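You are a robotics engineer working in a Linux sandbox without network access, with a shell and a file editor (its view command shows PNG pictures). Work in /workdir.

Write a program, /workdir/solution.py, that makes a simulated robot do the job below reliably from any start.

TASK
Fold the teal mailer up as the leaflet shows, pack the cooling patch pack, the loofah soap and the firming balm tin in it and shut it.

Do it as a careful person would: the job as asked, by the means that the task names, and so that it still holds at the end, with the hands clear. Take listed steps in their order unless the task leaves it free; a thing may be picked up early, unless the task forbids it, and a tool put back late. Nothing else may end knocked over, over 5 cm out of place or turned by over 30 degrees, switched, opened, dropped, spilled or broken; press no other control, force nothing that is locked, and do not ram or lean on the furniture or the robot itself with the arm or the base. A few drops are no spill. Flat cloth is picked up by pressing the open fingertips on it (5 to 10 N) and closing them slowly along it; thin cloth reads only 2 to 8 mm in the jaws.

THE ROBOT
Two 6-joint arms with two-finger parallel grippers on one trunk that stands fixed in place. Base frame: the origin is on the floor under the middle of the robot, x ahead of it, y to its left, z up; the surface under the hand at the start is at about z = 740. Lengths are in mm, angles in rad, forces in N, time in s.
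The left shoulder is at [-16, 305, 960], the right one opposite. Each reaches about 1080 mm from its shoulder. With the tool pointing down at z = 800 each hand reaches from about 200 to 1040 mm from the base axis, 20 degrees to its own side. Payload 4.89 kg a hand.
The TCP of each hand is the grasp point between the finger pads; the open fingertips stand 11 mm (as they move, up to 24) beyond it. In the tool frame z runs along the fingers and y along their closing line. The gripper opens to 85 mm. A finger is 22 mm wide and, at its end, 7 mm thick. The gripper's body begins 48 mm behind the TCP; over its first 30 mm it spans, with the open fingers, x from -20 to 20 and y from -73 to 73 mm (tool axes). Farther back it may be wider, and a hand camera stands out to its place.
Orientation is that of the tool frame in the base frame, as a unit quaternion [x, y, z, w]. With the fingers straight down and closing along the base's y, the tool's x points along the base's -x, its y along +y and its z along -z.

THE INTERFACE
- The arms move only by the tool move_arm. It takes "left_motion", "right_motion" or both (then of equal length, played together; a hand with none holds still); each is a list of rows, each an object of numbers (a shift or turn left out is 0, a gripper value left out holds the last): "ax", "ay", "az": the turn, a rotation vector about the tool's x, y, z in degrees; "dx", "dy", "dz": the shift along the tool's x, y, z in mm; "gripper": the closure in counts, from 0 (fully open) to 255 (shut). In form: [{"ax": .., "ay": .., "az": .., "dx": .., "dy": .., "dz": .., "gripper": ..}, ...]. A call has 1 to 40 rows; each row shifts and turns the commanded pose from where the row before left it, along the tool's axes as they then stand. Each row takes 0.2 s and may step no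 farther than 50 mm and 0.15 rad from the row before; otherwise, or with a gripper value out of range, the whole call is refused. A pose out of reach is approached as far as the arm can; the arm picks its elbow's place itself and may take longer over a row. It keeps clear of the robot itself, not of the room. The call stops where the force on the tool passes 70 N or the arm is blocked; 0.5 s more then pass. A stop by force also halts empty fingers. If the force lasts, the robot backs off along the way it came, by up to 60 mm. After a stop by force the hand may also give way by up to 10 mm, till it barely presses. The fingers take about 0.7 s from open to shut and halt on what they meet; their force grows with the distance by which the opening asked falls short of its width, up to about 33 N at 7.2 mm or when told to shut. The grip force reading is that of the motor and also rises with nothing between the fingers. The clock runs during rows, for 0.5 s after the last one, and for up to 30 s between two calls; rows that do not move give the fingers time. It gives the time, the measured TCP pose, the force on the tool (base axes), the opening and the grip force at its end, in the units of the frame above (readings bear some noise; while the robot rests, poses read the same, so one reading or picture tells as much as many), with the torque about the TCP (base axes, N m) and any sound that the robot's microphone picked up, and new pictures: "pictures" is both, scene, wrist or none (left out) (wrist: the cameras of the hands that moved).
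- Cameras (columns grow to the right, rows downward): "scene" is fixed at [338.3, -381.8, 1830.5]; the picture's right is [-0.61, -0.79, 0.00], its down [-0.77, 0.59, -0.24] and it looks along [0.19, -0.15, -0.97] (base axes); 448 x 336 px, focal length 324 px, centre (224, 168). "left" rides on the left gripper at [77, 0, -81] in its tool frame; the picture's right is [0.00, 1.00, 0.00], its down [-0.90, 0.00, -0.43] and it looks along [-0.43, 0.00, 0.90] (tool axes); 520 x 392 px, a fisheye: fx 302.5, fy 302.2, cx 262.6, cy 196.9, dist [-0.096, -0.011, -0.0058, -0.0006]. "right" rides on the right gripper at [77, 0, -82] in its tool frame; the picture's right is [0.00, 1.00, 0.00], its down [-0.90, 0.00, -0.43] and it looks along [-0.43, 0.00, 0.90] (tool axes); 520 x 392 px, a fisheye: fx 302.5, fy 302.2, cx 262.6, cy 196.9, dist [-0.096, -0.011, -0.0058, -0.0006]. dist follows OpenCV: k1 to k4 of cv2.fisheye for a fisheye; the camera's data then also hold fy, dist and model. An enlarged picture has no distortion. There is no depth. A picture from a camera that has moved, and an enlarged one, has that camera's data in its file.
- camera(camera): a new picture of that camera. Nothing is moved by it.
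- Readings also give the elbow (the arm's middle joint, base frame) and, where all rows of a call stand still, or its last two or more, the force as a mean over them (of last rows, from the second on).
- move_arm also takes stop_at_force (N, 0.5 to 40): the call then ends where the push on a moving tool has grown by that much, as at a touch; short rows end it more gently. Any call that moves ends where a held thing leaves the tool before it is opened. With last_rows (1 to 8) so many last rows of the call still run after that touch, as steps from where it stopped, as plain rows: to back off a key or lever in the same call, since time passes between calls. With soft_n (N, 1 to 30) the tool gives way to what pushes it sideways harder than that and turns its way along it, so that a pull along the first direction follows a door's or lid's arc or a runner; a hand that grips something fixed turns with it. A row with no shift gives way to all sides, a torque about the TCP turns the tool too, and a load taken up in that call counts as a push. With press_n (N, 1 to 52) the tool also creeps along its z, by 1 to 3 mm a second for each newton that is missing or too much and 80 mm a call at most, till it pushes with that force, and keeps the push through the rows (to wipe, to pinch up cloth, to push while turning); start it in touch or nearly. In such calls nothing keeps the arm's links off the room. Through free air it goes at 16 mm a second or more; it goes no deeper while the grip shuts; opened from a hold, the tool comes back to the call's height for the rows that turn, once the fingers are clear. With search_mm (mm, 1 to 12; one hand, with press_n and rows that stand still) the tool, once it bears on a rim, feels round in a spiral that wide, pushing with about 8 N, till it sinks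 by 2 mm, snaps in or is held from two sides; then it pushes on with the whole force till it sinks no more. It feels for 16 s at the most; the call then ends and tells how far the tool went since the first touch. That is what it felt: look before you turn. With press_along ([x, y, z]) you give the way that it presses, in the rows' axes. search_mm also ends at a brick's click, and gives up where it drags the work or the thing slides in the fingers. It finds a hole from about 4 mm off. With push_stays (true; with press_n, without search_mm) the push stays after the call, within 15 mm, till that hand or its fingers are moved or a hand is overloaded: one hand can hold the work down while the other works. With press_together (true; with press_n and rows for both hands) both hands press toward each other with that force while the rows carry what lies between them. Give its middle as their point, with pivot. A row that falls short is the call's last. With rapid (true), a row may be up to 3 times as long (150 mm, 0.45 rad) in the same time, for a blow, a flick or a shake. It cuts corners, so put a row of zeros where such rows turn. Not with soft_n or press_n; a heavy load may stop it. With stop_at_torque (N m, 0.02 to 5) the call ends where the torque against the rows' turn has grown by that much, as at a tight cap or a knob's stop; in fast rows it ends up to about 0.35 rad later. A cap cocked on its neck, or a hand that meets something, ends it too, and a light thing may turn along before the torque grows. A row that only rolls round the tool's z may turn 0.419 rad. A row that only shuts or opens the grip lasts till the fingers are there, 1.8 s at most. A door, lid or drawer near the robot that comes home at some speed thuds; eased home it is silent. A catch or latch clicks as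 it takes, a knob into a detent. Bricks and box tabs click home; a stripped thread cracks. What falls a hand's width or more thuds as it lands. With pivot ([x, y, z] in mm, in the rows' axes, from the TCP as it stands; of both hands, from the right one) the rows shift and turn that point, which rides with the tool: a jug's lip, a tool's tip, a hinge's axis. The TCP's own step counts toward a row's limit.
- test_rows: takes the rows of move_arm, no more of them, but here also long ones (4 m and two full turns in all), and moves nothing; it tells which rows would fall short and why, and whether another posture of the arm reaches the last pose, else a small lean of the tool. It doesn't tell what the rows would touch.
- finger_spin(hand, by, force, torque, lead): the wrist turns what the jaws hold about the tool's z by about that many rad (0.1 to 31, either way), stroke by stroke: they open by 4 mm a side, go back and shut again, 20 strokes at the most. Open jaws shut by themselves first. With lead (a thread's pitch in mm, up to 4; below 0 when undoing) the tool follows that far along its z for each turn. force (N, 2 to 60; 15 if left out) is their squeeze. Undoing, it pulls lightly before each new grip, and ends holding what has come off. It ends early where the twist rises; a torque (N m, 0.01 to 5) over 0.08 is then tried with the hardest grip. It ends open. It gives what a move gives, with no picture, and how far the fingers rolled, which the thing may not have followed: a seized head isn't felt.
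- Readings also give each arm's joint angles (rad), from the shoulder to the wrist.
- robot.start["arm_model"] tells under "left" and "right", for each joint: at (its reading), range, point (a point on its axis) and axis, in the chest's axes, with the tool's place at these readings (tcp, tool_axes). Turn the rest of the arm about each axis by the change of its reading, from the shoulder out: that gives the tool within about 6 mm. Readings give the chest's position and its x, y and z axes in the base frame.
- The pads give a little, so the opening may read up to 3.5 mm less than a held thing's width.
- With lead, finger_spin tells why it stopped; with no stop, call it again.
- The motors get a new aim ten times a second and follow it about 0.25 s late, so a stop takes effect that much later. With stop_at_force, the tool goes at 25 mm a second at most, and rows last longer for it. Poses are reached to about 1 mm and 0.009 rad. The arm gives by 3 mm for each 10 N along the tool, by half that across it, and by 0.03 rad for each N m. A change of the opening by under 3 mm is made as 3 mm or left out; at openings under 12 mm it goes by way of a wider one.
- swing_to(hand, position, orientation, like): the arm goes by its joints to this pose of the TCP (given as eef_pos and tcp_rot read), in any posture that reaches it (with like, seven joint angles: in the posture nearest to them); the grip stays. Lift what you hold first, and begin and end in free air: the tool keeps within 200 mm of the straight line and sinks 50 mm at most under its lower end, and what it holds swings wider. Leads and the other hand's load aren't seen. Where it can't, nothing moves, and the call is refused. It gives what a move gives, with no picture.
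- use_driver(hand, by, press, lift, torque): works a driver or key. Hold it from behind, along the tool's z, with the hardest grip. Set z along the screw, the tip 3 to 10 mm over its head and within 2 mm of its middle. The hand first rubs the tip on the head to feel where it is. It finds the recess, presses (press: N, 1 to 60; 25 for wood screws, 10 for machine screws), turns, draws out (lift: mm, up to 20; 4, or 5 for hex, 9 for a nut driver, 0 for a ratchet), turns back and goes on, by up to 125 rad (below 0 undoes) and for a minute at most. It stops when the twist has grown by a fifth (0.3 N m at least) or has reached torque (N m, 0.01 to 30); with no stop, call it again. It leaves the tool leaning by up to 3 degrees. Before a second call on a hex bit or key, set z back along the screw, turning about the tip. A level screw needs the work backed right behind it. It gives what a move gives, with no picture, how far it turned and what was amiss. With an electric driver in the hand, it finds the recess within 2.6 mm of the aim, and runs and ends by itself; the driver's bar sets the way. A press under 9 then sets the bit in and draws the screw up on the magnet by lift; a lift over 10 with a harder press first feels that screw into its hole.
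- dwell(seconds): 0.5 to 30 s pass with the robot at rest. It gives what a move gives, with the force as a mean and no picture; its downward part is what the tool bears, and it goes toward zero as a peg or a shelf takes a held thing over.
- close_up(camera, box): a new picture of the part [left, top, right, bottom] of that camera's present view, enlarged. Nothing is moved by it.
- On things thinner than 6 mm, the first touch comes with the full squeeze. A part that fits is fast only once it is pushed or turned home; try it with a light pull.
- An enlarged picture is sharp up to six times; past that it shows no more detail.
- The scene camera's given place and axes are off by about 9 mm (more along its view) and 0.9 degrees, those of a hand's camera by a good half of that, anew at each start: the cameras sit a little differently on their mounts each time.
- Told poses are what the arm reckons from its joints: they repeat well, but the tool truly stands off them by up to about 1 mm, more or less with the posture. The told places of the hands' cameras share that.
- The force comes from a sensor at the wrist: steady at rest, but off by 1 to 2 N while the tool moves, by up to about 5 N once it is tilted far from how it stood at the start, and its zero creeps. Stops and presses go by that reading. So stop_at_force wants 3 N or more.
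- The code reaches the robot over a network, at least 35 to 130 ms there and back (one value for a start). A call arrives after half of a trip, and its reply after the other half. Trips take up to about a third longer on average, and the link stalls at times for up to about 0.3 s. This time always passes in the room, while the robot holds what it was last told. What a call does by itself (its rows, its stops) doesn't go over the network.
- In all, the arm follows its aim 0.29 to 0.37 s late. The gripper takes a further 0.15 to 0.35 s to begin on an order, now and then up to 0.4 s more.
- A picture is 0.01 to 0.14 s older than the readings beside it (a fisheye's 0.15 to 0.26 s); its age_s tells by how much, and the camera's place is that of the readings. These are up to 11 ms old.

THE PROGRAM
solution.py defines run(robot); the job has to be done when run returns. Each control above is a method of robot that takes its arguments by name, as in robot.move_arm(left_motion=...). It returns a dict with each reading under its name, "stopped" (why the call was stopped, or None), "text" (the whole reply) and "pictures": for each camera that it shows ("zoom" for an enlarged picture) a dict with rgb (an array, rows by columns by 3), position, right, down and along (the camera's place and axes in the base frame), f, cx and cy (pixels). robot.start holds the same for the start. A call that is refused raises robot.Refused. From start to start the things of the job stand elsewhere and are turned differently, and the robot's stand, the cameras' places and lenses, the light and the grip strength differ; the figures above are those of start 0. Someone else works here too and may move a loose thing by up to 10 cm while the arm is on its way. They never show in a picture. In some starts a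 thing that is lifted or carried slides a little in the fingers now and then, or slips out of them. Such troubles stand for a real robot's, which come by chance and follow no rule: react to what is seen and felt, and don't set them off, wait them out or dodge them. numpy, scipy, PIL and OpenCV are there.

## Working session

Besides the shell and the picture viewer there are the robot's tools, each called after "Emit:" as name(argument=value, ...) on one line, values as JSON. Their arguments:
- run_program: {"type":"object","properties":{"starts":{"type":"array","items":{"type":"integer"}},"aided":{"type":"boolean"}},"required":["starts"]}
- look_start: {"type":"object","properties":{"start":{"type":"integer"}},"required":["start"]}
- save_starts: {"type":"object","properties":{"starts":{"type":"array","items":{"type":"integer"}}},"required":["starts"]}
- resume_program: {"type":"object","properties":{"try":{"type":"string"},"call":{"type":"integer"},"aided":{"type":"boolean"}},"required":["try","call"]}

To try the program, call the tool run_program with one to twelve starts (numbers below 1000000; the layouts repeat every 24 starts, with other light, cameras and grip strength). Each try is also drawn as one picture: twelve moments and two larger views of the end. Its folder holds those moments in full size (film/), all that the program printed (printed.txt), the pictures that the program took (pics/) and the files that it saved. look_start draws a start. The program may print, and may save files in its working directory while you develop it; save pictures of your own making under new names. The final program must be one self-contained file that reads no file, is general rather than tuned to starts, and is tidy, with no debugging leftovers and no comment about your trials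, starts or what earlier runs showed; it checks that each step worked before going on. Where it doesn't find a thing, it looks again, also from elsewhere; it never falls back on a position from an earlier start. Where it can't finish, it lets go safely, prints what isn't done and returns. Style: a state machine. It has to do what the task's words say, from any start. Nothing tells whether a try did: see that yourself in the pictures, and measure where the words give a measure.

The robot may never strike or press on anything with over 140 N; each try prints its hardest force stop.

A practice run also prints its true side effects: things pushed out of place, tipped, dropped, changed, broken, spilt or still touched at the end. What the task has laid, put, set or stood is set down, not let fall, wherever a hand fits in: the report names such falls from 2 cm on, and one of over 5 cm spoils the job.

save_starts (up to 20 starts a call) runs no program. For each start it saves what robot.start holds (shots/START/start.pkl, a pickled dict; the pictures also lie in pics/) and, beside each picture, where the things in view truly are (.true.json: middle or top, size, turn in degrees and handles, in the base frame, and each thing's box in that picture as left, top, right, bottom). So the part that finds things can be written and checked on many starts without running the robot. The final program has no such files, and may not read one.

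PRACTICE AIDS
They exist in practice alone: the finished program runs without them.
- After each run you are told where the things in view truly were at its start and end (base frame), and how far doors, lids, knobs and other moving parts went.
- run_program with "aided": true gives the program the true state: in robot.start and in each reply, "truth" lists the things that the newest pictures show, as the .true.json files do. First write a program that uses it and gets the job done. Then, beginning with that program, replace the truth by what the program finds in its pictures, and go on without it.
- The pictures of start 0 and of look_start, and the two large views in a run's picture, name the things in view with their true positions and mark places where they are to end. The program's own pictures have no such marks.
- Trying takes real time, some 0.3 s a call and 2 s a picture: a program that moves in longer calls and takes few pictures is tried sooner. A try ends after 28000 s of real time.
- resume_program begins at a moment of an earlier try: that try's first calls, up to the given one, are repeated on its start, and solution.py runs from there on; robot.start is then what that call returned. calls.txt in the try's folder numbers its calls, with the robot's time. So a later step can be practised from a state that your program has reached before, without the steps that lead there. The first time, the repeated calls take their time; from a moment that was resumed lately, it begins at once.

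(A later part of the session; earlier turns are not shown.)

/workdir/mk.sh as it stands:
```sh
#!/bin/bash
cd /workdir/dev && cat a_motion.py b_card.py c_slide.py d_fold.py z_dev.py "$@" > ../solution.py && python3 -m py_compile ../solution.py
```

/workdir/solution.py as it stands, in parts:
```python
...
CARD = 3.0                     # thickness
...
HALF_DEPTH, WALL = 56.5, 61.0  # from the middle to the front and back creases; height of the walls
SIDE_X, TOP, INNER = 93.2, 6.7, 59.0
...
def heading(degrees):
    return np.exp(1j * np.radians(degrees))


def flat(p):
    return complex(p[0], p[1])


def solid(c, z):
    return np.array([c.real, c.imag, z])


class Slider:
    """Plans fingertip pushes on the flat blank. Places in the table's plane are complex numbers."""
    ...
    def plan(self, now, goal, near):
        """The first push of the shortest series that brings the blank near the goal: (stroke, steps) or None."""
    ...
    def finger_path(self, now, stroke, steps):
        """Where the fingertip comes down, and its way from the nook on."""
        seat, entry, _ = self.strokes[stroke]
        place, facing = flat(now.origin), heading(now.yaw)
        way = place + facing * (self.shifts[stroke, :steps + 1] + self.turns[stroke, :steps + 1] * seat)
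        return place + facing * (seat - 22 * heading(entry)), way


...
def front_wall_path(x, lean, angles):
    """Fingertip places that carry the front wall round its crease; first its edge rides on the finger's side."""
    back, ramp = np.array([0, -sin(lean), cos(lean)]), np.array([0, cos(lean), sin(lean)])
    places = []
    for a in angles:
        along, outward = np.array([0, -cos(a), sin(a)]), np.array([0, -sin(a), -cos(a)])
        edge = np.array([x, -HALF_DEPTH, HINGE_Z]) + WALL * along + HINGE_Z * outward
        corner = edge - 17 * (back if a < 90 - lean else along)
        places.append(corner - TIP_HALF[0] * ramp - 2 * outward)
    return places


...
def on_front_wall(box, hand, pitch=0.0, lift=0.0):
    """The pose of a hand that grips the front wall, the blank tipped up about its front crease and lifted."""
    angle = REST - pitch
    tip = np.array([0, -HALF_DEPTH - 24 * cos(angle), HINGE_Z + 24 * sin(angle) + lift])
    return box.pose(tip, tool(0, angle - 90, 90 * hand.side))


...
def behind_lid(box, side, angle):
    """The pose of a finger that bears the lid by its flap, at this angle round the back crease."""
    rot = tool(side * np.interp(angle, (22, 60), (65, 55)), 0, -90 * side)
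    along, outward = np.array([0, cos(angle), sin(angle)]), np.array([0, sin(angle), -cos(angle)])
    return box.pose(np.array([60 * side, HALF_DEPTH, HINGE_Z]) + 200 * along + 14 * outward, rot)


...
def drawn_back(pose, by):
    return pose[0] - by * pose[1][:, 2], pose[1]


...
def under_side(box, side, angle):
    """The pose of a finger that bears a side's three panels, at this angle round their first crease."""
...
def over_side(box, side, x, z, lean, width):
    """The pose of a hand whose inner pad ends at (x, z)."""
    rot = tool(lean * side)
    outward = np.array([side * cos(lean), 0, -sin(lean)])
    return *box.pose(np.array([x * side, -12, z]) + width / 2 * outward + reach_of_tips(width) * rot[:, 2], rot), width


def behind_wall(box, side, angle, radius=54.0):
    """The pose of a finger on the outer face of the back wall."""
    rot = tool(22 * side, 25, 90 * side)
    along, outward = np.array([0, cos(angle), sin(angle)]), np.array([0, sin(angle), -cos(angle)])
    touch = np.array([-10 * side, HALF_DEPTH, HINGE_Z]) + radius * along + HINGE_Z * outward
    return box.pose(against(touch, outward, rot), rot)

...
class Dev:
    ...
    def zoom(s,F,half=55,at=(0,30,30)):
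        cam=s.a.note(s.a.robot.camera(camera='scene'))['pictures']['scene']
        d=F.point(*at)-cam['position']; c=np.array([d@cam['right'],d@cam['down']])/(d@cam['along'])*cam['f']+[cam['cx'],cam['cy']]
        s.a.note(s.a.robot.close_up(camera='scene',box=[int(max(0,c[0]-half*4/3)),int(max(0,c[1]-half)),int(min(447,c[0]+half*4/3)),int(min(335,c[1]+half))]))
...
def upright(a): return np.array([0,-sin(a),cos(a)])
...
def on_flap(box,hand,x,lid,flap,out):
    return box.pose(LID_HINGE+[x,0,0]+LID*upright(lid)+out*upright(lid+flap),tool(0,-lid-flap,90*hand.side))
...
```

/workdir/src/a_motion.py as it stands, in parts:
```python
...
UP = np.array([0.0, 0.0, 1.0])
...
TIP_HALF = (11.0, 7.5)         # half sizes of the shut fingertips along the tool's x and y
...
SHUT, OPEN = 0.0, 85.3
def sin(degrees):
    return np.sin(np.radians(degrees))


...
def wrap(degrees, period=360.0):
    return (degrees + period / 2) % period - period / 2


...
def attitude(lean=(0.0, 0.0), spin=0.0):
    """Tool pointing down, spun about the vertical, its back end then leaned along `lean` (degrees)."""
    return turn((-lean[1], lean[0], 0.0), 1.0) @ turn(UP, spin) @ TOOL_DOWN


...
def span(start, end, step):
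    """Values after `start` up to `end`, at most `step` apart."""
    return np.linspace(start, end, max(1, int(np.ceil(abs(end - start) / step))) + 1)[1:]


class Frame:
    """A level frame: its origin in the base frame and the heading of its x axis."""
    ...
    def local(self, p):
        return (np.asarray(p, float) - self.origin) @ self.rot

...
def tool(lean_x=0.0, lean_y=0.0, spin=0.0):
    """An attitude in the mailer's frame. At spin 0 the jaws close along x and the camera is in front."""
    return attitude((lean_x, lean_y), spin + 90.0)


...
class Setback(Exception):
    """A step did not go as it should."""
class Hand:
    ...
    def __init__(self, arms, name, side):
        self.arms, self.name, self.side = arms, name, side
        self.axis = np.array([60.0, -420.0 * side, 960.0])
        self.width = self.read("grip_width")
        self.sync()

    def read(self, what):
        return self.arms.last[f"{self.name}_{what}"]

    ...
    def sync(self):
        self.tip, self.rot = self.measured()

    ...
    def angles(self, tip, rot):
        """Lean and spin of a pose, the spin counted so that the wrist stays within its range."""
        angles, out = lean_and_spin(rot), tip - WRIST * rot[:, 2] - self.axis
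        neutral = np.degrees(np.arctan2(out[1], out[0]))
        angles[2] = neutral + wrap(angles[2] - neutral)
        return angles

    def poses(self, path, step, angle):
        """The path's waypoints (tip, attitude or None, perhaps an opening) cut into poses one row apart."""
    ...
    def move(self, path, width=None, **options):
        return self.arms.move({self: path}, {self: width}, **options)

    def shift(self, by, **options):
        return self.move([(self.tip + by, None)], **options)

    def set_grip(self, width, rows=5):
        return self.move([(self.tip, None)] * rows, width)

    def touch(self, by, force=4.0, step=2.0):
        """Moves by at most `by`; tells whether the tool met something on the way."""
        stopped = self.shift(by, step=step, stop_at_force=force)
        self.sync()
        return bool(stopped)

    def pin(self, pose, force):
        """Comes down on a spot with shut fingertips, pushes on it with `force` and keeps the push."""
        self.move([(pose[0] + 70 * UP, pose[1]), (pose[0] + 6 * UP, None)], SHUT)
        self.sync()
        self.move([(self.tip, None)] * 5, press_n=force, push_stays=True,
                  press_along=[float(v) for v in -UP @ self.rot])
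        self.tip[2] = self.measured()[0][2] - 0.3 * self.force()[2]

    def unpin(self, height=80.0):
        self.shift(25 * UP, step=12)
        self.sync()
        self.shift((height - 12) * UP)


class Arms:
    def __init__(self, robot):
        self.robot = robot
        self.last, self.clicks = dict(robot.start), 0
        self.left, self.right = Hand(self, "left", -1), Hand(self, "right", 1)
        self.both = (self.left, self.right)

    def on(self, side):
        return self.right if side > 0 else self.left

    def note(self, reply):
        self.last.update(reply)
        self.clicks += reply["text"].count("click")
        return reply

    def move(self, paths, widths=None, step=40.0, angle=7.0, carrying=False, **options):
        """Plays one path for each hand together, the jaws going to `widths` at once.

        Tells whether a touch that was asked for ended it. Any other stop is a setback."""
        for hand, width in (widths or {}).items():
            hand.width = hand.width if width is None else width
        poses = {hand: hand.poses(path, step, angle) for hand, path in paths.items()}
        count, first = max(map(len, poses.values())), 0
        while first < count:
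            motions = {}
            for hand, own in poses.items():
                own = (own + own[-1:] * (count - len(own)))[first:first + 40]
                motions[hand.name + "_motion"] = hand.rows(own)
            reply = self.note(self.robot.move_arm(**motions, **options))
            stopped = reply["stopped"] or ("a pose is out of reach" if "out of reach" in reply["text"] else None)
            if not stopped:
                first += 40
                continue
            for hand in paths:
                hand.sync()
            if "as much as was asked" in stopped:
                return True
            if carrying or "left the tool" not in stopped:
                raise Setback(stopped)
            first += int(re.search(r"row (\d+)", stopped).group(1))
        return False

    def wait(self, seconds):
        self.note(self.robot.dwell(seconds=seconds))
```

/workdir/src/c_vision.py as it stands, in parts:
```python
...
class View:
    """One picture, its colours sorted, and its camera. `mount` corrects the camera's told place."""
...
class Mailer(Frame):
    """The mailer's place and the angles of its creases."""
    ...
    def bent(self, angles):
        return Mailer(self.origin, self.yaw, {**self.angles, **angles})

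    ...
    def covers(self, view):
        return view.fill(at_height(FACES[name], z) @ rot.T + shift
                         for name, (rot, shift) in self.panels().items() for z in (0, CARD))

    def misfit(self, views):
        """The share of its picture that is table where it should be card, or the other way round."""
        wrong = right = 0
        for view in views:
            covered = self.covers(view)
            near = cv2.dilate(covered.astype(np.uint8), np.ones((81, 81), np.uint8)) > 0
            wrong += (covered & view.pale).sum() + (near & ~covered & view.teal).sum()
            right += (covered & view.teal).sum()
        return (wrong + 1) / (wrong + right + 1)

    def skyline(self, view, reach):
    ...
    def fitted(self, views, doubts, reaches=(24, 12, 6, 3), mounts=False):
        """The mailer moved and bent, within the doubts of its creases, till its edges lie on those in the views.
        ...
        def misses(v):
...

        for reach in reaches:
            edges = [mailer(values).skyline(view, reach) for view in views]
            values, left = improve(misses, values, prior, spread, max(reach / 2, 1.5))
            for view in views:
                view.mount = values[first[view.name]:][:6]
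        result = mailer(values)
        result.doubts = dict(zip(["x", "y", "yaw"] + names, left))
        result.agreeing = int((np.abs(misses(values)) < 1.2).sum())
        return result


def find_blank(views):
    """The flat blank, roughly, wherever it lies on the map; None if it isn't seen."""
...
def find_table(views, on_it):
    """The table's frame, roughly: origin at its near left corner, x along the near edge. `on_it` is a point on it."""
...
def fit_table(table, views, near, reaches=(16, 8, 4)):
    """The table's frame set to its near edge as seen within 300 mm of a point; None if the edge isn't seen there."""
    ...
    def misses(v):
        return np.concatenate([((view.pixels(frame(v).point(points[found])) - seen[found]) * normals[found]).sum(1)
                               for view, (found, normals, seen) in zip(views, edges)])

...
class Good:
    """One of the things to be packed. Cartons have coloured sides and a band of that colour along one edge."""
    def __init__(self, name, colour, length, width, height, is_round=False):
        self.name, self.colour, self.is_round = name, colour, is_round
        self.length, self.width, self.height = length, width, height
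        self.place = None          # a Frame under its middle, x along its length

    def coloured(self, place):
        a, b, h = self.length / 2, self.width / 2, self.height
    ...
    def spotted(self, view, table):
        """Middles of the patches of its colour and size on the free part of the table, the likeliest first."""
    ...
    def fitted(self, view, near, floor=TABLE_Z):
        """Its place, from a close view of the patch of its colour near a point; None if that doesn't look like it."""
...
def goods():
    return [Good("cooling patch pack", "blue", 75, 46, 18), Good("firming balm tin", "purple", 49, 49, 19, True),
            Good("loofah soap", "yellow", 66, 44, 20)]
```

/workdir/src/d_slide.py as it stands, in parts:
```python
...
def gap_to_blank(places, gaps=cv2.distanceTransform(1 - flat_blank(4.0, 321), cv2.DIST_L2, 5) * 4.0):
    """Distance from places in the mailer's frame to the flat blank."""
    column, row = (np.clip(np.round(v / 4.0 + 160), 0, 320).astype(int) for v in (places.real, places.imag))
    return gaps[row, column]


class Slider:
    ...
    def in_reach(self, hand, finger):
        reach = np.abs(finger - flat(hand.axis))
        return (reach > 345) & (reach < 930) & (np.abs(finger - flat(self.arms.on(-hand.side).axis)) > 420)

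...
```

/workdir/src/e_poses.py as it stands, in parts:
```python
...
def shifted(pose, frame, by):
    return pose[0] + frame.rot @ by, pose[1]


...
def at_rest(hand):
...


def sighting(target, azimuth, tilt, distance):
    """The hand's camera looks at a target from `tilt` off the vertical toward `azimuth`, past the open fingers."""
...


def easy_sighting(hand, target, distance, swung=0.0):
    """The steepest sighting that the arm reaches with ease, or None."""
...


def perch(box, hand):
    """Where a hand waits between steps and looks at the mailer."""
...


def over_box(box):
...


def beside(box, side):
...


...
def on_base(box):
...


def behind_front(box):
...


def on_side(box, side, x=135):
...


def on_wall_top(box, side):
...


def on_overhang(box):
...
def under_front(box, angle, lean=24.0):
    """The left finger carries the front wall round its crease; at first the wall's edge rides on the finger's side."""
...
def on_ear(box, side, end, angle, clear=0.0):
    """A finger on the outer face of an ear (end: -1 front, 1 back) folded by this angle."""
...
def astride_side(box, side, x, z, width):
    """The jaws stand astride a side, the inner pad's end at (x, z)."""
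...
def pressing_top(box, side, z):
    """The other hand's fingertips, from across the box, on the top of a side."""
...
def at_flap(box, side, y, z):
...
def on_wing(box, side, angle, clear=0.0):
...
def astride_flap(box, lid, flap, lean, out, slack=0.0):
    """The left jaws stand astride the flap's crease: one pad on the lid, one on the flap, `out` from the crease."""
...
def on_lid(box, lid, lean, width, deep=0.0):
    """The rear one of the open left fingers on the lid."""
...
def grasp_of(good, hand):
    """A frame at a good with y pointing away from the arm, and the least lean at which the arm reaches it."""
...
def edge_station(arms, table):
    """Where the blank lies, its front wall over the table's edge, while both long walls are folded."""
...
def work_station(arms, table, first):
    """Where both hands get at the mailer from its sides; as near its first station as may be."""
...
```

```bash
cd /workdir && python3 - <<'E'
s=open('/workdir/src/c_vision.py').read()
s=s.replace('''    def misfit(self, views):
        """The share of its picture that is table where it should be card, or the other way round."""
        wrong = right = 0
        for view in views:
            covered = self.covers(view)
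            near = cv2.dilate(covered.astype(np.uint8), np.ones((81, 81), np.uint8)) > 0
            wrong += (covered & view.pale).sum() + (near & ~covered & view.teal).sum()
            right += (covered & view.teal).sum()
        return (wrong + 1) / (wrong + right + 1)
''','''    def explains(self, views):
        """Pixels of teal that it covers in the views, less those of the table that it covers."""
        return sum(int(view.teal[covered].sum()) - int(view.pale[covered].sum())
                   for view in views for covered in [self.covers(view)])

    def scanned(self, views, crease):
        """The mailer with this crease at whatever angle suits the views best, the present one if they don't tell."""
        now = self.angles.get(crease, 0.0)
        angle = max([now, *range(0, 121, 8)], key=lambda a: self.bent({crease: a}).explains(views) - 5 * abs(a - now))
        return self.bent({crease: angle})

    def searched(self, views):
        """The mailer moved to where it suits the views best."""
        best = self
        for step in (48, 48, 24, 24, 12, 12, 6):
            moves = step * np.vstack([np.zeros(3), np.eye(3), -np.eye(3)])
            best = max((Mailer(best.origin + (x, y, 0), best.yaw + turned / 3, best.angles) for x, y, turned in moves),
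                       key=lambda moved: moved.explains(views))
        return best
''')
s=s.replace('''        result.agreeing = int((np.abs(misses(values)) < 1.2).sum())
''','''        close = np.abs(misses(values)) < 1.5
        result.agreeing, result.agreement = int(close.sum()), close.sum() / (len(close) + 1)
''')
s=s.replace('''        self.place = None          # a Frame under its middle, x along its length
''','''        self.place = None          # a Frame under its middle, x along its length
        self.inside = False
''')
open('/workdir/src/c_vision.py','w').write(s)
s=open('/workdir/src/a_motion.py').read()
s=s.replace('''        self.last, self.clicks = dict(robot.start), 0
''','''        self.last, self.clicks, self.moves = dict(robot.start), 0, 0
''').replace('''        count, first = max(map(len, poses.values())), 0
''','''        count, first = max(map(len, poses.values())), 0
        self.moves += 1
''')
open('/workdir/src/a_motion.py','w').write(s)
E
cat > src/f_job.py <<'E'


# ---------------------------------------------------------------- the job
class State(Enum):
    """The steps in their order: what each is for, and how often it may be entered."""
    SURVEY = "find the mailer, the table and the goods", 4
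    CLEAR = "clear the way for the blank", 9
    SLIDE = "slide the blank to the table's edge", 26
    LIFT_BACK = "lift the back wall", 7
    FRONT_WALL = "fold the front wall up", 4
    BACK_WALL = "fold the back wall up", 4
    DRAG = "move the mailer clear of the table's edge", 5
    EARS = "fold the four ears in", 7
    SIDES = "roll both sides over till they lock", 7
    PACK = "pack the goods", 22
    WINGS = "fold the lid's wings in", 8
    FLAP = "bend the flap", 4
    LID = "shut the lid", 5
    DONE = "", 1


# Where each good is set down in the box, and the x to which a finger then pushes it: the jaws fit only in the middle.
BERTHS = {"cooling patch pack": (-16, 0, -51), "firming balm tin": (14, 27, 51), "loofah soap": (3.5, -16, 3.5)}
CLEARANCE = 320.0              # from the blank's middle to what must stay out of the way


class Job:
    """Each state first looks, goes on to the next if its work is seen to be done, and else does a piece of it."""

    def __init__(self, robot):
        self.robot, self.arms = robot, Arms(robot)
        self.left, self.right = self.arms.both
        self.mounts = {name: np.zeros(6) for name in ("scene", "left", "right")}
        self.goods = goods()
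        self.box = self.table = self.at_edge = self.at_work = None
        self.unsure = []           # creases that were worked on since the last look
        self.inspected = None      # the count of moves at that look
        self.locked = set()        # sides whose tabs have clicked home
        self.load = None           # the hand that holds a good, and that good

    def run(self, state=State.SURVEY):
        entries = Counter()
        while state is not State.DONE and entries[state] < state.value[1]:
            entries[state] += 1
            try:
                state = getattr(self, state.name.lower())()
            except (Setback, self.robot.Refused) as why:
                print(f"Setback while trying to {state.value[0]}: {why}")
                self.back_off()
        self.back_off()
        undone = [later.value[0] for later in list(State)[list(State).index(state):-1]]
        print("Not done: " + "; ".join(undone) if undone else "The mailer is folded, packed and shut.")

    def back_off(self):
        """Sets down what is held, lets go and raises both hands."""
        for hand in self.arms.both:
            hand.sync()
            for step in (self.unload, self.withdraw):
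                try:
                    step(hand)
                except (Setback, self.robot.Refused):
                    hand.sync()

    def unload(self, hand):
        if self.load and self.load[0] is hand:
            good, self.load = self.load[1], None
            good.place = Frame((*hand.tip[:2], TABLE_Z), good.place.yaw)
            if self.holds(hand):
                hand.touch((TABLE_Z - hand.tip[2]) * UP)

    def withdraw(self, hand):
        if hand.tip[2] < TABLE_Z + 240:
            hand.set_grip(min(OPEN, hand.read("grip_width") + 20))
            hand.move([drawn_back((hand.tip, hand.rot), 70)], step=20)
            hand.shift((TABLE_Z + 260 - hand.tip[2]) * UP)

    # -------- looking
    def view(self, name):
        return View(name, self.arms.note(self.robot.camera(camera=name))["pictures"][name], self.mounts[name])

    def look(self, paths):
        """The views of these hands' cameras, once they have come to rest at the ends of their paths."""
        self.arms.move({hand: path + path[-1:] * 2 for hand, path in paths.items()})
        return [self.view(hand.name) for hand in paths]

    def make_way(self, hand):
        """Sends the other hand out of this one's way."""
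        other = self.arms.on(-hand.side)
        if np.linalg.norm(other.tip - at_rest(other)[0]) > 20:
            other.move([at_rest(other)])

    def sight(self, hand, target, distance, swung=0.0):
        pose = easy_sighting(hand, target, distance, swung)
        return self.look({hand: [pose]}) if pose else []

    def accept(self, box):
        if box.agreeing < 40 or box.agreement < 0.6:
            raise Setback("the mailer doesn't look as it should")
        self.box = box

    def see_blank(self, views, mounts=False):
        rough = views and (find_blank(views) or find_blank(views + [self.view("scene")]))
        if not rough:
            self.box = find_blank([self.view("scene")]) or self.box
            raise Setback("the blank isn't where it was")
        self.accept(rough.fitted(views, {}, mounts=mounts))

    def calibrate(self, hand):
        """Finds how the hand's camera truly sits, from views of the flat blank from three sides."""
        self.make_way(hand)
        views = [view for swung in (-50, 50, 0) for view in self.sight(hand, self.box.point(0, 55, 0), 330, swung)]
        self.see_blank(views, mounts=True)
        self.mounts[hand.name] = views[0].mount
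        return views

    def recognise(self, views):
        """Follows the mailer's place and creases into these views."""
        doubts = {name: 12.0 if name in self.unsure else 4.0 if self.box.angles.get(name, 0) > 15 else 1.5
                  for name in CREASES}
        box = self.box.fitted(views, doubts)
        if box.agreement < 0.75 or box.agreeing < 80:
            box = max(box, self.box.searched(views).fitted(views, doubts), key=lambda fit: fit.agreeing)
        for name in self.unsure:
            other = box.scanned(views, name)
            if abs(other.angles[name] - box.angles[name]) > 8:
                box = other.fitted(views, doubts)
        self.accept(box)
        self.unsure = []

    def inspect(self):
        """The mailer as both hands see it from their perches."""
        if self.inspected != self.arms.moves:
            self.recognise(self.look({hand: [perch(self.box, hand)] for hand in self.arms.both}))
            self.inspected = self.arms.moves
        return self.box

    def expect(self, angles):
        self.box, self.unsure = self.box.bent(angles), self.unsure + list(angles)

    def spot(self, good, views):
        """Takes a good's rough place from the view that is nearest to it."""
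        seen = [(np.linalg.norm(view.position - point), point) for view in views
                for point in good.spotted(view, self.table)[:1]]
        if seen:
            good.place = Frame(min(seen, key=lambda sighted: sighted[0])[1], 0.0)
        return bool(seen)

    def search_for(self, good):
        """Looks along the table till the good is seen."""
        for x in (950, 250, 600, 1100, 100):
            target = self.table.point(x, 220, 0)
            hand = min(self.arms.both, key=lambda hand: np.linalg.norm(hand.axis - target))
            self.make_way(hand)
            hand.move([at_rest(hand)])
            if self.spot(good, self.sight(hand, target, 430)):
                return
        raise Setback(f"the {good.name} isn't seen")

    # -------- handling the goods
    @staticmethod
    def holds(hand):
        return hand.read("grip_width") > hand.width + 1.0

    def fetch(self, hand, good):
        """Picks a good up from the table. Returns the tool's lean and the fingertips' height over the good's foot."""
        for _ in range(4):
            frame, lean, _ = grasp_of(good, hand)
            view, = self.look({hand: [(*drawn_back(frame.pose((0, 0, 10), tool(0, -lean)), 90), OPEN)]})
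            patches = good.spotted(view, self.table)
            if not patches:
                self.search_for(good)
                raise Setback(f"the {good.name} wasn't where it had been seen")
            place = good.fitted(view, patches[0])
            settled = place and np.linalg.norm(place.origin - good.place.origin) < 8 and (
                good.is_round or abs(wrap(place.yaw - good.place.yaw, 180)) < 12)
            good.place = place or Frame(patches[0], good.place.yaw)
            if settled:
                break
        else:
            raise Setback(f"the {good.name} isn't seen clearly")
        frame, lean, _ = grasp_of(good, hand)
        height = 5 + TIP_HALF[0] * sin(lean)
        grasp = frame.pose((0, 0, height), tool(0, -lean))
        hand.move([drawn_back(grasp, 60), (grasp[0] + 18 * UP, None)], good.width + 28, step=25)
        if hand.touch(-18 * UP, force=6, step=4):
            raise Setback(f"the fingers met something on their way round the {good.name}")
        hand.set_grip(good.width - 3.5)
        self.load = hand, good
        hand.shift(32 * UP, step=16, carrying=True)
        if not self.holds(hand):
            raise Setback(f"the {good.name} isn't in the jaws")
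        return lean, height

    def set_down(self, hand, good, pose, opening):
        """Lowers the held good till it stands, near this pose of the hand, and lets go."""
        hand.move([(pose[0] + 12 * UP, pose[1])], step=15, carrying=True)
        hand.touch(-17 * UP)
        if not self.holds(hand):
            raise Setback(f"the {good.name} slipped from the jaws")
        self.load = None
        hand.set_grip(good.width + opening)
        hand.shift(75 * UP, step=20)

    def clearance(self, point):
        """How far a point is from where the blank has to go and from where it is worked on."""
        start, end = self.box.point(0, 55, 0), self.at_edge.point(0, 55, 0)
        way = [start + t * (end - start) for t in span(0.3, 1, 0.1)]
        return np.linalg.norm(np.array(way + [self.at_work.origin]) - point, axis=1).min()

    def parking(self, good):
        """The hand that is to move a good out of the way, and the frame in which it sets it down."""
        def merit(choice):
            hand, point = choice
            reach = abs(flat(point - hand.axis))
            others = min(np.linalg.norm(other.place.origin - point) for other in self.goods if other is not good)
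            margins = [self.clearance(point) - CLEARANCE, others - 110, reach - 340, 800 - reach, eases[hand],
                       gap_to_blank(np.array(flat(self.box.local(point)))) - 70]
            return min(*margins, 40) - np.linalg.norm(point - good.place.origin) / 40

        eases = {hand: grasp_of(good, hand)[2] + 20 for hand in self.arms.both}
        hand, point = max(((hand, self.table.point(x, depth, 0)) for hand in self.arms.both
                           for x in range(60, 1141, 30) for depth in range(70, 371, 30)), key=merit)
        return hand, Frame(point, np.angle(flat(point - hand.axis), deg=True) - 90)

    def park(self, good):
        hand, spot = self.parking(good)
        self.make_way(hand)
        lean, height = self.fetch(hand, good)
        pose = spot.pose((0, 0, height), tool(0, -lean))
        hand.move([(pose[0] + 32 * UP, pose[1])], step=30, carrying=True)
        self.set_down(hand, good, pose, 25)
        good.place, good.parked = Frame(spot.origin, spot.yaw + 90), True

    # -------- the states: getting ready
    def survey(self):
        views = [self.view(name) for name in self.mounts]
        self.box = find_blank(views)
        self.table = self.box and find_table(views, self.box.point(0, 55, 0))
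        if not self.table:
            self.arms.move({hand: [at_rest(hand)] for hand in self.arms.both})
            raise Setback("the blank or the table isn't seen")
        views = views[1:] + self.calibrate(self.right)
        near = edge_station(self.arms, self.table).point(100, -12, 0)
        views += self.look({self.right: [sighting(near, self.table.yaw, 20, 330)]})
        self.table = fit_table(self.table, views[-1:], near)
        if not self.table:
            raise Setback("the table's edge isn't seen")
        self.at_edge = edge_station(self.arms, self.table)
        self.at_work = work_station(self.arms, self.table, self.at_edge)
        for good in self.goods:
            if not self.spot(good, views):
                self.search_for(good)
        return State.CLEAR

    def clear(self):
        for good in self.goods:
            if self.clearance(good.place.origin) < CLEARANCE and not good.parked:
                self.park(good)
                return State.CLEAR
        return State.SLIDE

    def slider(self):
        return Slider(self.arms, self.table, [good.place.origin for good in self.goods], self.at_edge)

    def slide(self):
        self.make_way(self.right)
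        self.see_blank(self.sight(self.right, self.box.point(0, 55, 0), 350))
        slider = self.slider()
        miss = slider.miss(flat(self.box.origin), heading(self.box.yaw))
        push = slider.plan(self.box, 4) if miss > 7 else None
        if push is None and miss < 14:
            if not self.mounts["left"].any():
                self.calibrate(self.left)
            return State.LIFT_BACK
        if push is None:
            self.park(min(self.goods, key=lambda good: np.linalg.norm(good.place.origin - self.box.origin)))
            return State.SLIDE
        landing, way, yaws = slider.finger_path(self.box, *push)
        hand = min(self.arms.both, key=lambda hand: (not slider.in_reach(hand, way).all(), abs(way[0] - flat(hand.axis))))
        home = flat(hand.axis) - way[len(way) // 2]
        lean = home / abs(home) * np.clip((np.abs(way - flat(hand.axis)).max() - 820) / 5, 0, 22)
        spins = yaws + 90 + 180 * np.round((np.angle(-home, deg=True) - yaws.mean() - 90) / 180)
        rots = [attitude((lean.real, lean.imag), spin) for spin in spins]
        self.make_way(hand)
        hand.move([(solid(landing, 80), rots[0]), (solid(landing, 12), None)], SHUT)
        hand.touch(-18 * UP)
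        height = hand.tip[2] - TABLE_Z + 0.3
        hand.move([(solid(place, height), rot) for place, rot in zip(way, rots)], step=12)
        back = way[-1] + 5 * (way[-2] - way[-1]) / abs(way[-2] - way[-1])
        hand.move([(solid(back, height), None), (solid(back, 110), None)])
        hand.sync()
        self.box = Mailer(solid(way[-1] - heading(yaws[-1]) * slider.strokes[push[0]][0], 0), yaws[-1])
        return State.SLIDE

    # -------- the states: folding
    def lift_back(self):
        """Pressing the overhanging front wall tips the flap up; a finger goes under it and raises the back."""
        box, left, right = self.inspect(), self.left, self.right
        if box.angles["back wall"] > 25:
            return State.FRONT_WALL
        if self.slider().miss(flat(box.origin), heading(box.yaw)) > 17:
            return State.SLIDE
        self.expect({"back wall": 39})
        press, under = on_overhang(box), behind_lid(box, 10)
        lever = 7.5 - self.table.local(press[0])[1] - 15
        outside = shifted(under, box, (-100, 0, 10))
        self.arms.move({left: [shifted(outside, box, 80 * UP), outside],
                        right: [shifted(press, box, 80 * UP), shifted(press, box, 8 * UP)]}, {left: SHUT, right: SHUT})
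        right.move([shifted(press, box, -(0.42 * lever + 1.5) * UP)], step=4)
        left.move([under], step=25)
        right.move([shifted(press, box, 5 * UP)], step=4)
        right.pin(on_base(box), 30)
        left.move([behind_lid(box, a) for a in (*span(10, 100, 6), *span(100, 42, 8))], step=25)
        left.move([drawn_back(behind_lid(box, 42), 70), beside(box, -1)])
        right.unpin()
        return State.LIFT_BACK

    def front_wall(self):
        box, left, right = self.inspect(), self.left, self.right
        if box.angles["front wall"] > 68:
            return State.BACK_WALL
        if self.table.local(box.origin)[1] > OVERHANG_DEPTH + 22:
            raise Setback("the front wall no longer sticks out over the table's edge")
        now = box.angles["front wall"]
        self.expect({"front wall": 82})
        outside = shifted(under_front(box, max(now - 10, 0)), box, (0, -16, 0))
        left.move([shifted(outside, box, 100 * UP)], SHUT)
        right.pin(behind_front(box), 45)
        left.move([outside], step=25)
        left.move([under_front(box, a) for a in span(max(now - 10, 0) - 6, 144, 6)], step=8)
        self.arms.wait(7)
        left.move([under_front(box, a) for a in span(144, 66, 8)] + [box.pose((-32, -125, 100), left.rot @ box.rot.T)[:1] + (None,)], step=12)
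        right.unpin()
        return State.FRONT_WALL

    def back_wall(self):
        """Bent well past upright, first by the flap and then by the wall itself, it springs back to nearly upright."""
        box, left, right = self.inspect(), self.left, self.right
        now = box.angles["back wall"]
        if now > 76:
            return State.DRAG
        self.expect({"back wall": 82})
        left.move([beside(box, -1), box.pose((-220, 120, 200), tool(-35))], SHUT)
        right.pin(on_side(box, 1, 165), 35)
        if now < 66:
            left.move([drawn_back(behind_lid(box, now - 15), 70)])
            left.move([behind_lid(box, a) for a in (*span(now - 22, 135, 7), *span(135, 58, 8))], step=25)
        outside = shifted(behind_wall(box, 68), box, (0, 65, 0))
        left.move([shifted(outside, box, (-80, 0, 40)), outside, behind_wall(box, 68)], step=30)
        left.move([behind_wall(box, a) for a in span(68, 130, 8)] + [behind_wall(box, 149, 40.5)], step=7)
        self.arms.wait(8)
        left.move([behind_wall(box, a) for a in span(140, 76, 12)] + [outside], step=20)
        left.move([shifted(outside, box, (-180, 0, 110)), beside(box, -1)])
        right.unpin()
        return State.BACK_WALL

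    def drag(self):
        box, goal, hand = self.inspect(), self.at_work, self.right
        turned, wall = wrap(goal.yaw - box.yaw), box.angles["front wall"]
        if np.linalg.norm(goal.origin - box.origin) < 18 and abs(turned) < 5:
            return State.EARS
        self.left.move([beside(box, -1)])
        grip = on_front_wall(box, 1, wall, 0, 0)
        hand.move([drawn_back(grip, 80)], 45)
        hand.move([grip], step=25)
        hand.set_grip(SHUT)
        if hand.read("grip_width") < 1.2:
            raise Setback("the front wall isn't in the jaws")
        way = [Frame(box.origin + t * (goal.origin - box.origin), box.yaw + t * turned) for t in span(0, 1, 0.25)]
        self.arms.move({hand: [on_front_wall(frame, 1, wall, 0, 0, lift=1) for frame in way]}, step=15, angle=4)
        self.box = Mailer(goal.origin, goal.yaw, box.angles)
        hand.set_grip(35)
        hand.move([drawn_back((hand.tip, hand.rot), 80)])
        return State.DRAG

    def ears(self):
        box = self.inspect()
        for name, side in SIDES.items():
            ends = {f"{name} {end} ear": y for end, y in (("front", -1), ("back", 1))
                    if box.angles[f"{name} {end} ear"] < 55}
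            if ends:
                break
        else:
            return State.SIDES
        worker, holder = self.arms.on(side), self.arms.on(-side)
        worker.move([beside(box, side)], SHUT)
        holder.pin(on_side(box, -side), 25)
        for ear, end in ends.items():
            self.expect({ear: 78})
            first = on_ear(box, side, end, 0, 16)
            worker.move([drawn_back(first, 110), first])
            worker.move([on_ear(box, side, end, a) for a in span(-10, 142, 10)], step=10)
            self.arms.wait(4)
            worker.move([on_ear(box, side, end, a) for a in span(142, 60, 16)]
                        + [drawn_back(on_ear(box, side, end, 60), 110)], step=25)
        holder.unpin()
        return State.EARS

    def sides(self):
        box = self.inspect()
        self.locked = {name for name in self.locked if box.angles[f"{name} outer wall"] > 75}
        name = next((name for name in ("right", "left") if name not in self.locked), None)
        if name is None:
            return State.PACK
        side = SIDES[name]
        worker, holder = self.arms.on(side), self.arms.on(-side)
        self.expect({f"{name} outer wall": 90, f"{name} wall top": 90, f"{name} inner wall": 90})
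        self.box = self.box.bent({"front wall": 88, "back wall": 88, f"{name} front ear": 90, f"{name} back ear": 90})
        self.roll_over(box, side, worker, holder)
        if not self.locked:
            self.square_back(box, holder)
        if self.lock(box, side, worker, holder):
            self.locked.add(name)
        worker.set_grip(30)
        worker.move([drawn_back((worker.tip, worker.rot), 110)])
        return State.SIDES

    def roll_over(self, box, side, worker, holder):
        """One hand lifts the mailer by its front wall; the other gets under a side, raises it and bends it in."""
        wall, under = box.angles["front wall"], under_side(box, side, 8)
        outside, grip = shifted(under, box, (45 * side, 0, 0)), on_front_wall(box, -side, wall)
        self.arms.move({holder: [drawn_back(grip, 90)], worker: [beside(box, side), shifted(outside, box, 70 * UP), outside]},
                       {holder: 45, worker: SHUT})
        holder.move([grip], step=25)
        holder.set_grip(SHUT)
        if holder.read("grip_width") < 1.2:
            raise Setback("the front wall isn't in the jaws")
        holder.move([on_front_wall(box, -side, wall, lean=32, lift=25)], step=10, carrying=True)
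        worker.move([under], step=15)
        holder.move([on_front_wall(box, -side, 88, lift=lift) for lift in (10, -4)], step=12, carrying=True)
        worker.move([under_side(box, side, a) for a in span(8, 100, 7)]
                    + [over_side(box, side, a) for a in span(15, 55, 10)], step=15)
        worker.move([astride_side(box, side, *at) for at in ((56, 84, 0), (50, 82, 66))], step=4)
        worker.move([astride_side(box, side, *at) for at in ((46, 56, 66), (46, 42, 56), (48, 33, 48), (66, 28, 30))],
                    step=5)
        holder.set_grip(35)
        holder.move([drawn_back((holder.tip, holder.rot), 100)])

    def square_back(self, box, hand):
        """Pushes the flap forward: a back wall that leans out holds its ear up into the side's top."""
        behind = HALF_DEPTH + 205 / np.tan(np.radians(box.angles["back wall"] - 5)) + 26
        hand.move([shifted(at_flap(box, hand.side, 0, 265), box, (120 * hand.side, 0, 0)),
                   at_flap(box, hand.side, behind, 265), at_flap(box, hand.side, behind, 205)], SHUT)
        hand.move([at_flap(box, hand.side, 43, 205)], step=8)
        hand.move([at_flap(box, hand.side, y, z) for y, z in ((100, 215), (100, 265), (10, 265))])

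    def lock(self, box, side, worker, holder):
        """Pinches the side's walls together and presses on its top till both tabs click into their slots."""
        def pinch():
            worker.set_grip(SHUT, rows=8)
            width = worker.read("grip_width")
            worker.set_grip(12.5, rows=7)
            return width

        self.arms.clicks, pressed = 0, False
        worker.move([astride_side(box, side, 84, 24, 12.5)], step=3)
        holder.move([shifted(pressing_top(box, side, 150), box, (-45 * side, -12, 0)), pressing_top(box, side, 85)], SHUT)
        for z in (54, 51, 48, 45, 45, 42):
            if pinch() < 16 or self.arms.clicks:
                holder.move([pressing_top(box, side, 72), pressing_top(box, side, z)], step=3)
                pinch()
                holder.move([pressing_top(box, side, 80)], step=8)
                pressed = True
            if pressed and self.arms.clicks >= 2:
                break
        holder.move([shifted(pressing_top(box, side, 115), box, (-25 * side, -12, 0)),
                     box.pose((-100 * side, -25, 170), tool(-30 * side))])
        return self.arms.clicks >= 2

    # -------- the states: packing
    def look_inside(self, hand):
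        """Finds the box and what lies in it, from above."""
        self.make_way(hand)
        view, = self.look({hand: [over_box(self.box)]})
        self.recognise([view])
        for good in self.goods:
            patches = [point for point in good.spotted(view, self.table)
                       if (np.abs(self.box.local(point)[:2]) < (SIDE_X, HALF_DEPTH)).all()]
            good.inside = bool(patches)
            if patches:
                good.place = good.fitted(view, patches[0], TABLE_Z + CARD) or Frame(patches[0], self.box.yaw + 90)

    def pack(self):
        hand = min(self.arms.both, key=lambda hand: np.linalg.norm(hand.tip - self.box.origin) - hand.side * 20)
        self.look_inside(hand)
        for good in self.goods:
            x, y, end = BERTHS[good.name]
            if not good.inside:
                self.put_in(good, hand, x, y)
                return State.PACK
            if np.sign(end - x) * (end - self.box.local(good.place.origin)[0]) > 2.5 and good.nudges < 3:
                self.nudge(good, hand, end)
                return State.PACK
        return State.WINGS

    def put_in(self, good, looker, x, y):
        box = self.box
        here = box.local(good.place.origin)
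        side = 1 if here[0] > 0 else -1
        hand = max(self.arms.both, key=lambda hand: min(grasp_of(good, hand)[2], 10) + (hand.side == side))
        looker.move([beside(box, side if hand is looker else looker.side)])
        if grasp_of(good, hand)[1] > 38 and not good.parked:
            return self.park(good)
        self.make_way(hand)
        lean, height = self.fetch(hand, good)
        rot, floor = tool(0, -lean), height + CARD
        round_lid = [(side * max(abs(here[0]), 230), here[1], height + 32)] if here[1] > -40 else []
        way = round_lid + [(175 * side, -40, floor + 75), (x, y / 3, floor + 75)]
        hand.move([box.pose(point, rot) for point in way], step=30, carrying=True)
        hand.move([box.pose((x, y / 3, floor + 40), rot), box.pose((x, y, floor + 27), rot)], step=12, carrying=True)
        if hand.touch(-14 * UP) and hand.tip[2] > TABLE_Z + floor + 17:
            hand.move([box.pose((x, y / 3, floor + 75), rot), box.pose((175 * side, -40, floor + 75), rot),
                       box.pose((230 * side, 0, floor + 32), rot)], step=20, carrying=True)
            raise Setback(f"the {good.name} met something in the box")
        self.set_down(hand, good, box.pose((x, y, floor), rot), 4)

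    def nudge(self, good, hand, end):
        """Pushes a good along the floor of the box till its middle is at x = end."""
        good.nudges += 1
        x, y, _ = self.box.local(good.place.origin)
        way, rot = np.sign(end - x), tool(0, -10)
        behind = way * (good.width / 2 + TIP_HALF[1])
        start = x - behind - 5 * way
        hand.move([self.box.pose((start, y, 85), rot)], SHUT)
        hand.move([self.box.pose((start, y, 28), rot)], step=20)
        if hand.touch(-16 * UP, step=4):
            hand.shift(70 * UP)
            return
        hand.move([self.box.pose((end - behind + back * way, y, 12), rot) for back in (1, -3)], step=6)
        hand.shift(80 * UP)

    # -------- the states: shutting
    def wings(self):
        box = self.inspect()
        name = next((name for name in ("right", "left") if box.angles[f"{name} wing"] < 83), None)
        if name is None:
            return State.FLAP
        side, now = SIDES[name], box.angles[f"{name} wing"]
        worker, holder = self.arms.on(side), self.arms.on(-side)
        self.expect({f"{name} wing": 89})
        first, last = on_wing(box, side, 0, 18), 165 if now < 60 else 173
        worker.move([beside(box, side)], SHUT)
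        holder.pin(on_wall_top(box, -side), 30)
        worker.move([drawn_back(first, 90), first])
        worker.move([on_wing(box, side, a) for a in span(-10, last, 10)], step=10)
        self.arms.wait(4)
        worker.move([on_wing(box, side, a) for a in span(last, 70, 16)] + [drawn_back(on_wing(box, side, 70), 110)],
                    step=25)
        holder.unpin()
        return State.WINGS

    def flap(self):
        """Bent only so far that it still presses on the front wall: that is what holds the lid shut."""
        box, left = self.inspect(), self.left
        if box.angles["flap"] > 25:
            return State.LID
        self.expect({"flap": 44})
        self.right.pin(on_wall_top(box, 1), 30)
        left.move([box.pose((-130, 10, 260), tool(-10, 0, -90)), on_flap(box, 0, 0, 85)], 45)
        left.move([on_flap(box, 0, 0, 14)], step=25)
        left.set_grip(SHUT)
        left.move([on_flap(box, -18 * t, 90 * t, 14) for t in span(0, 1, 0.07)], step=15)
        self.arms.wait(3)
        left.move([on_flap(box, -18 * t, 45 + 45 * t, 14) for t in span(1, 0, 0.2)], step=15)
        left.set_grip(30)
        left.move([on_flap(box, 0, 45, 85)])
        self.right.unpin()
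        return State.FLAP

    def lid(self):
        """The open jaws hold the flap bent while they bring it down behind the front wall; one finger ends it."""
        box, left = self.inspect(), self.left
        now = box.angles["lid"] + box.angles["back wall"] - 90
        if now > 86:
            return State.DONE
        self.expect({"lid": 90, "flap": 90})
        self.right.pin(on_wall_top(box, 1), 30)
        if now < 60:
            above = astride_flap(box, now, 25, now / 3, 38, 25)
            left.move([(above[0] + 45 * UP, *above[1:]), above])
            left.move([astride_flap(box, now, a, now / 3, 38, np.interp(a, (25, 90, 105), (25, 8, 0)))
                       for a in span(25, 105, 8)], step=8)
            way = [astride_flap(box, a, np.interp(a, (0, 50, 66), (105, 112, 108)), a / 3, 35) for a in span(now, 66, 4)]
        else:
            left.move([drawn_back(on_lid(box, 68, 15, 62), 60)], 62)
            way = []
        way += [on_lid(box, 68, 15, 62), on_lid(box, 76, 5, 68), on_lid(box, 90, 0, 68), on_lid(box, 91, 0, 68, 2)]
        left.move(way, step=6, stop_at_force=20)
        self.arms.wait(3)
        left.set_grip(OPEN)
        left.unpin()
        self.right.unpin()
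        return State.LID


def run(robot):
    Job(robot).run()
E
python3 - <<'E'
s=open('/workdir/src/f_job.py').read()
s=s.replace('''        left.move([under_front(box, a) for a in span(144, 66, 8)] + [box.pose((-32, -125, 100), left.rot @ box.rot.T)[:1] + (None,)], step=12)
''','''        left.move([under_front(box, a) for a in span(144, 66, 8)] + [(box.point(-32, -120, 100), None)], step=12)
''')
s=s.replace("lever = 7.5 - self.table.local(press[0])[1] - 15","lever = -self.table.local(press[0])[1] - TIP_HALF[1]")
open('/workdir/src/f_job.py','w').write(s)
s=open('/workdir/src/c_vision.py').read()
s=s.replace("        self.inside = False\n","        self.parked, self.inside, self.nudges = False, False, 0\n")
open('/workdir/src/c_vision.py','w').write(s)
E
cat > src/z_dev.py <<'E'


# ---------------------------------------------------------------- dev logging (not in the final file)
import pickle, json, traceback, time
np.set_printoptions(precision=1, suppress=True, linewidth=200)
TRUE = {'flap': 'tuck flap', 'left wing': 'left lid wing', 'right wing': 'right lid wing'}
RESUME = None
STOP_AT = None
class Counting:
    def __init__(s, robot): s._r = robot; s.n = 0; s.T = {}; s.start = robot.start; s.Refused = robot.Refused; s.take(robot.start)
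    def take(s, r):
        for t in r.get('truth') or []: s.T[t['name'].replace('teal mailer ', '')] = t
    def __getattr__(s, k):
        f = getattr(s._r, k)
        def g(**kw):
            s.n += 1; r = f(**kw); s.take(r)
            if r.get('stopped') and 'as much as was asked' not in r['stopped']: print(f'   #{s.n} STOP', r['stopped'][:110])
            for l in r.get('text', '').split('\n'):
                if any(w in l.lower() for w in ('heard', 'out of reach')): print(f'   #{s.n} TXT', l[:160])
            for h in ('left', 'right'):
                F = np.array(r.get(h + '_wrist_force', [0, 0, 0]))
                if np.linalg.norm(F[:2]) > 16 or np.linalg.norm(F) > 50: print(f'   #{s.n} FORCE', h, F)
            return r
        return g
def short(k): return ''.join(w[0] for w in k.split()).upper() + ('i' if k.endswith('wing') else '')
class DevJob(Job):
    def save(s, kind, **what):
        pickle.dump(dict(truth=dict(s.robot.T), **what), open(f'{kind}_{s.robot.n:03d}.pkl', 'wb'))
    def report(s, tag):
        b, T = s.box, s.robot.T; m = T.get('teal mailer')
        line = f"  #{s.robot.n} {tag} at {b.origin[:2]} {b.yaw:.1f} n={b.agreeing} {b.agreement:.2f}"
        if m: line += f" err {(b.origin[:2]-m['centre'][:2])@b.rot[:2,:2]} {wrap(b.yaw-m['yaw']):.1f}"
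        for k in CREASES:
            e, t = b.angles.get(k, 0), T.get(TRUE.get(k, k), {}).get('now')
            if abs(e) > 3 or abs(t or 0) > 3: line += f" {short(k)}{e:.0f}" + ('' if t is None else f"/{t:.0f}")
        print(line)
    def accept(s, box):
        old, s.box = s.box, box; s.report('see'); s.box = old
        Job.accept(s, box)
    def recognise(s, views):
        s.save('rec', views=[(v.name, v.picture, v.mount) for v in views], box=(s.box.origin, s.box.yaw, s.box.angles), unsure=s.unsure)
        Job.recognise(s, views)
    def calibrate(s, hand):
        v = Job.calibrate(s, hand); print('  mount', hand.name, np.round(s.mounts[hand.name], 2).tolist(), len(v))
        s.save('cal', views=[(w.name, w.picture, w.mount) for w in v]); return v
    def lock(s, *a):
        r = Job.lock(s, *a); print('  lock', r, s.arms.clicks); return r
    def memory(s, state):
        fr = lambda f: f and [round(float(v), 2) for v in (*f.origin, f.yaw)]
        return dict(state=state, n=s.robot.n, mounts={k: np.round(v, 3).tolist() for k, v in s.mounts.items()}, table=fr(s.table), edge=fr(s.at_edge),
                    work=fr(s.at_work), box=fr(s.box), angles=s.box and {k: round(float(v), 1) for k, v in s.box.angles.items()}, unsure=s.unsure, locked=sorted(s.locked),
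                    goods=[(fr(g.place), g.parked, g.inside, g.nudges) for g in s.goods], widths=[h.width for h in s.arms.both])
    def recall(s, m):
        s.robot.n = m['n']; s.mounts = {k: np.array(v) for k, v in m['mounts'].items()}
        s.table = Frame(m['table'][:3], m['table'][3]); s.at_edge = Mailer(m['edge'][:3], m['edge'][3]); s.at_work = Mailer(m['work'][:3], m['work'][3])
        s.box = Mailer(m['box'][:3], m['box'][3], m['angles']); s.unsure = m['unsure']; s.locked = set(m['locked'])
        for g, (p, *rest) in zip(s.goods, m['goods']): g.place = Frame(p[:3], p[3]); g.parked, g.inside, g.nudges = rest
        for h, w in zip(s.arms.both, m['widths']): h.width = w
        return State[m['state']]
def wrapped(name):
    def state(s):
        if STOP_AT == name: raise SystemExit
        print(f"#{s.robot.n} t={s.arms.last['clock']:.0f} {name}")
        open('memory.txt', 'a').write(json.dumps(s.memory(name)) + '\n')
        return getattr(Job, name.lower())(s)
    return state
for st in list(State)[:-1]: setattr(DevJob, st.name.lower(), wrapped(st.name))
_fit = Good.fitted
def good_fitted(g, view, near, floor=TABLE_Z):
    f = _fit(g, view, near, floor); t = JOB.robot.T.get(g.name)
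    JOB.save('good' + g.colour, views=[(view.name, view.picture, view.mount)], near=near, floor=floor, name=g.name)
    print(f"  #{JOB.robot.n} {g.colour}", f and (JOB.box.local(f.origin)[:2] if floor > TABLE_Z else f.origin[:2]), f and round(wrap(f.yaw - JOB.box.yaw * (floor > TABLE_Z))),
          *(['err', f.origin[:2] - t['centre'][:2], 0 if g.is_round else round(wrap(f.yaw - t['yaw'])), 'z', t['centre'][2]] if f and t else []))
    return f
Good.fitted = good_fitted
def run(robot):
    global JOB
    JOB = DevJob(Counting(robot))
    try: JOB.run(JOB.recall(RESUME) if RESUME else State.SURVEY)
    except SystemExit: pass
    print('cpu', round(time.process_time()))
E
cat > build.py <<'E'
#!/usr/bin/env python3
"""build.py [final] [resume RUN N] [stop STATE] [extra FILE]"""
import sys,glob,json
a=sys.argv[1:]
s=''.join(open(f).read() for f in sorted(glob.glob('/workdir/src/[a-y]_*.py')))
if 'final' not in a:
    s+=open('/workdir/src/z_dev.py').read()
    if 'resume' in a:
        run,n=a[a.index('resume')+1:][:2]
        m=[json.loads(l) for f in glob.glob(f'/workdir/runs/{run}*/**/memory.txt',recursive=True) for l in open(f)]
        m=[x for x in m if x['n']==int(n)][0]; s+=f'RESUME = {m!r}\n'; print(m['state'])
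    if 'stop' in a: s+=f"STOP_AT = {a[a.index('stop')+1]!r}\n"
    if 'extra' in a: s+=open(a[a.index('extra')+1]).read()
open('/workdir/solution.py','w').write(s); compile(s,'solution.py','exec'); print(len(s.split('\n')),'lines')
E
chmod +x build.py; ./build.py stop DRAG; python3 -m pyflakes solution.py 2>&1 | head
```

```text
1659 lines
python3.13: No module named pyflakes
```

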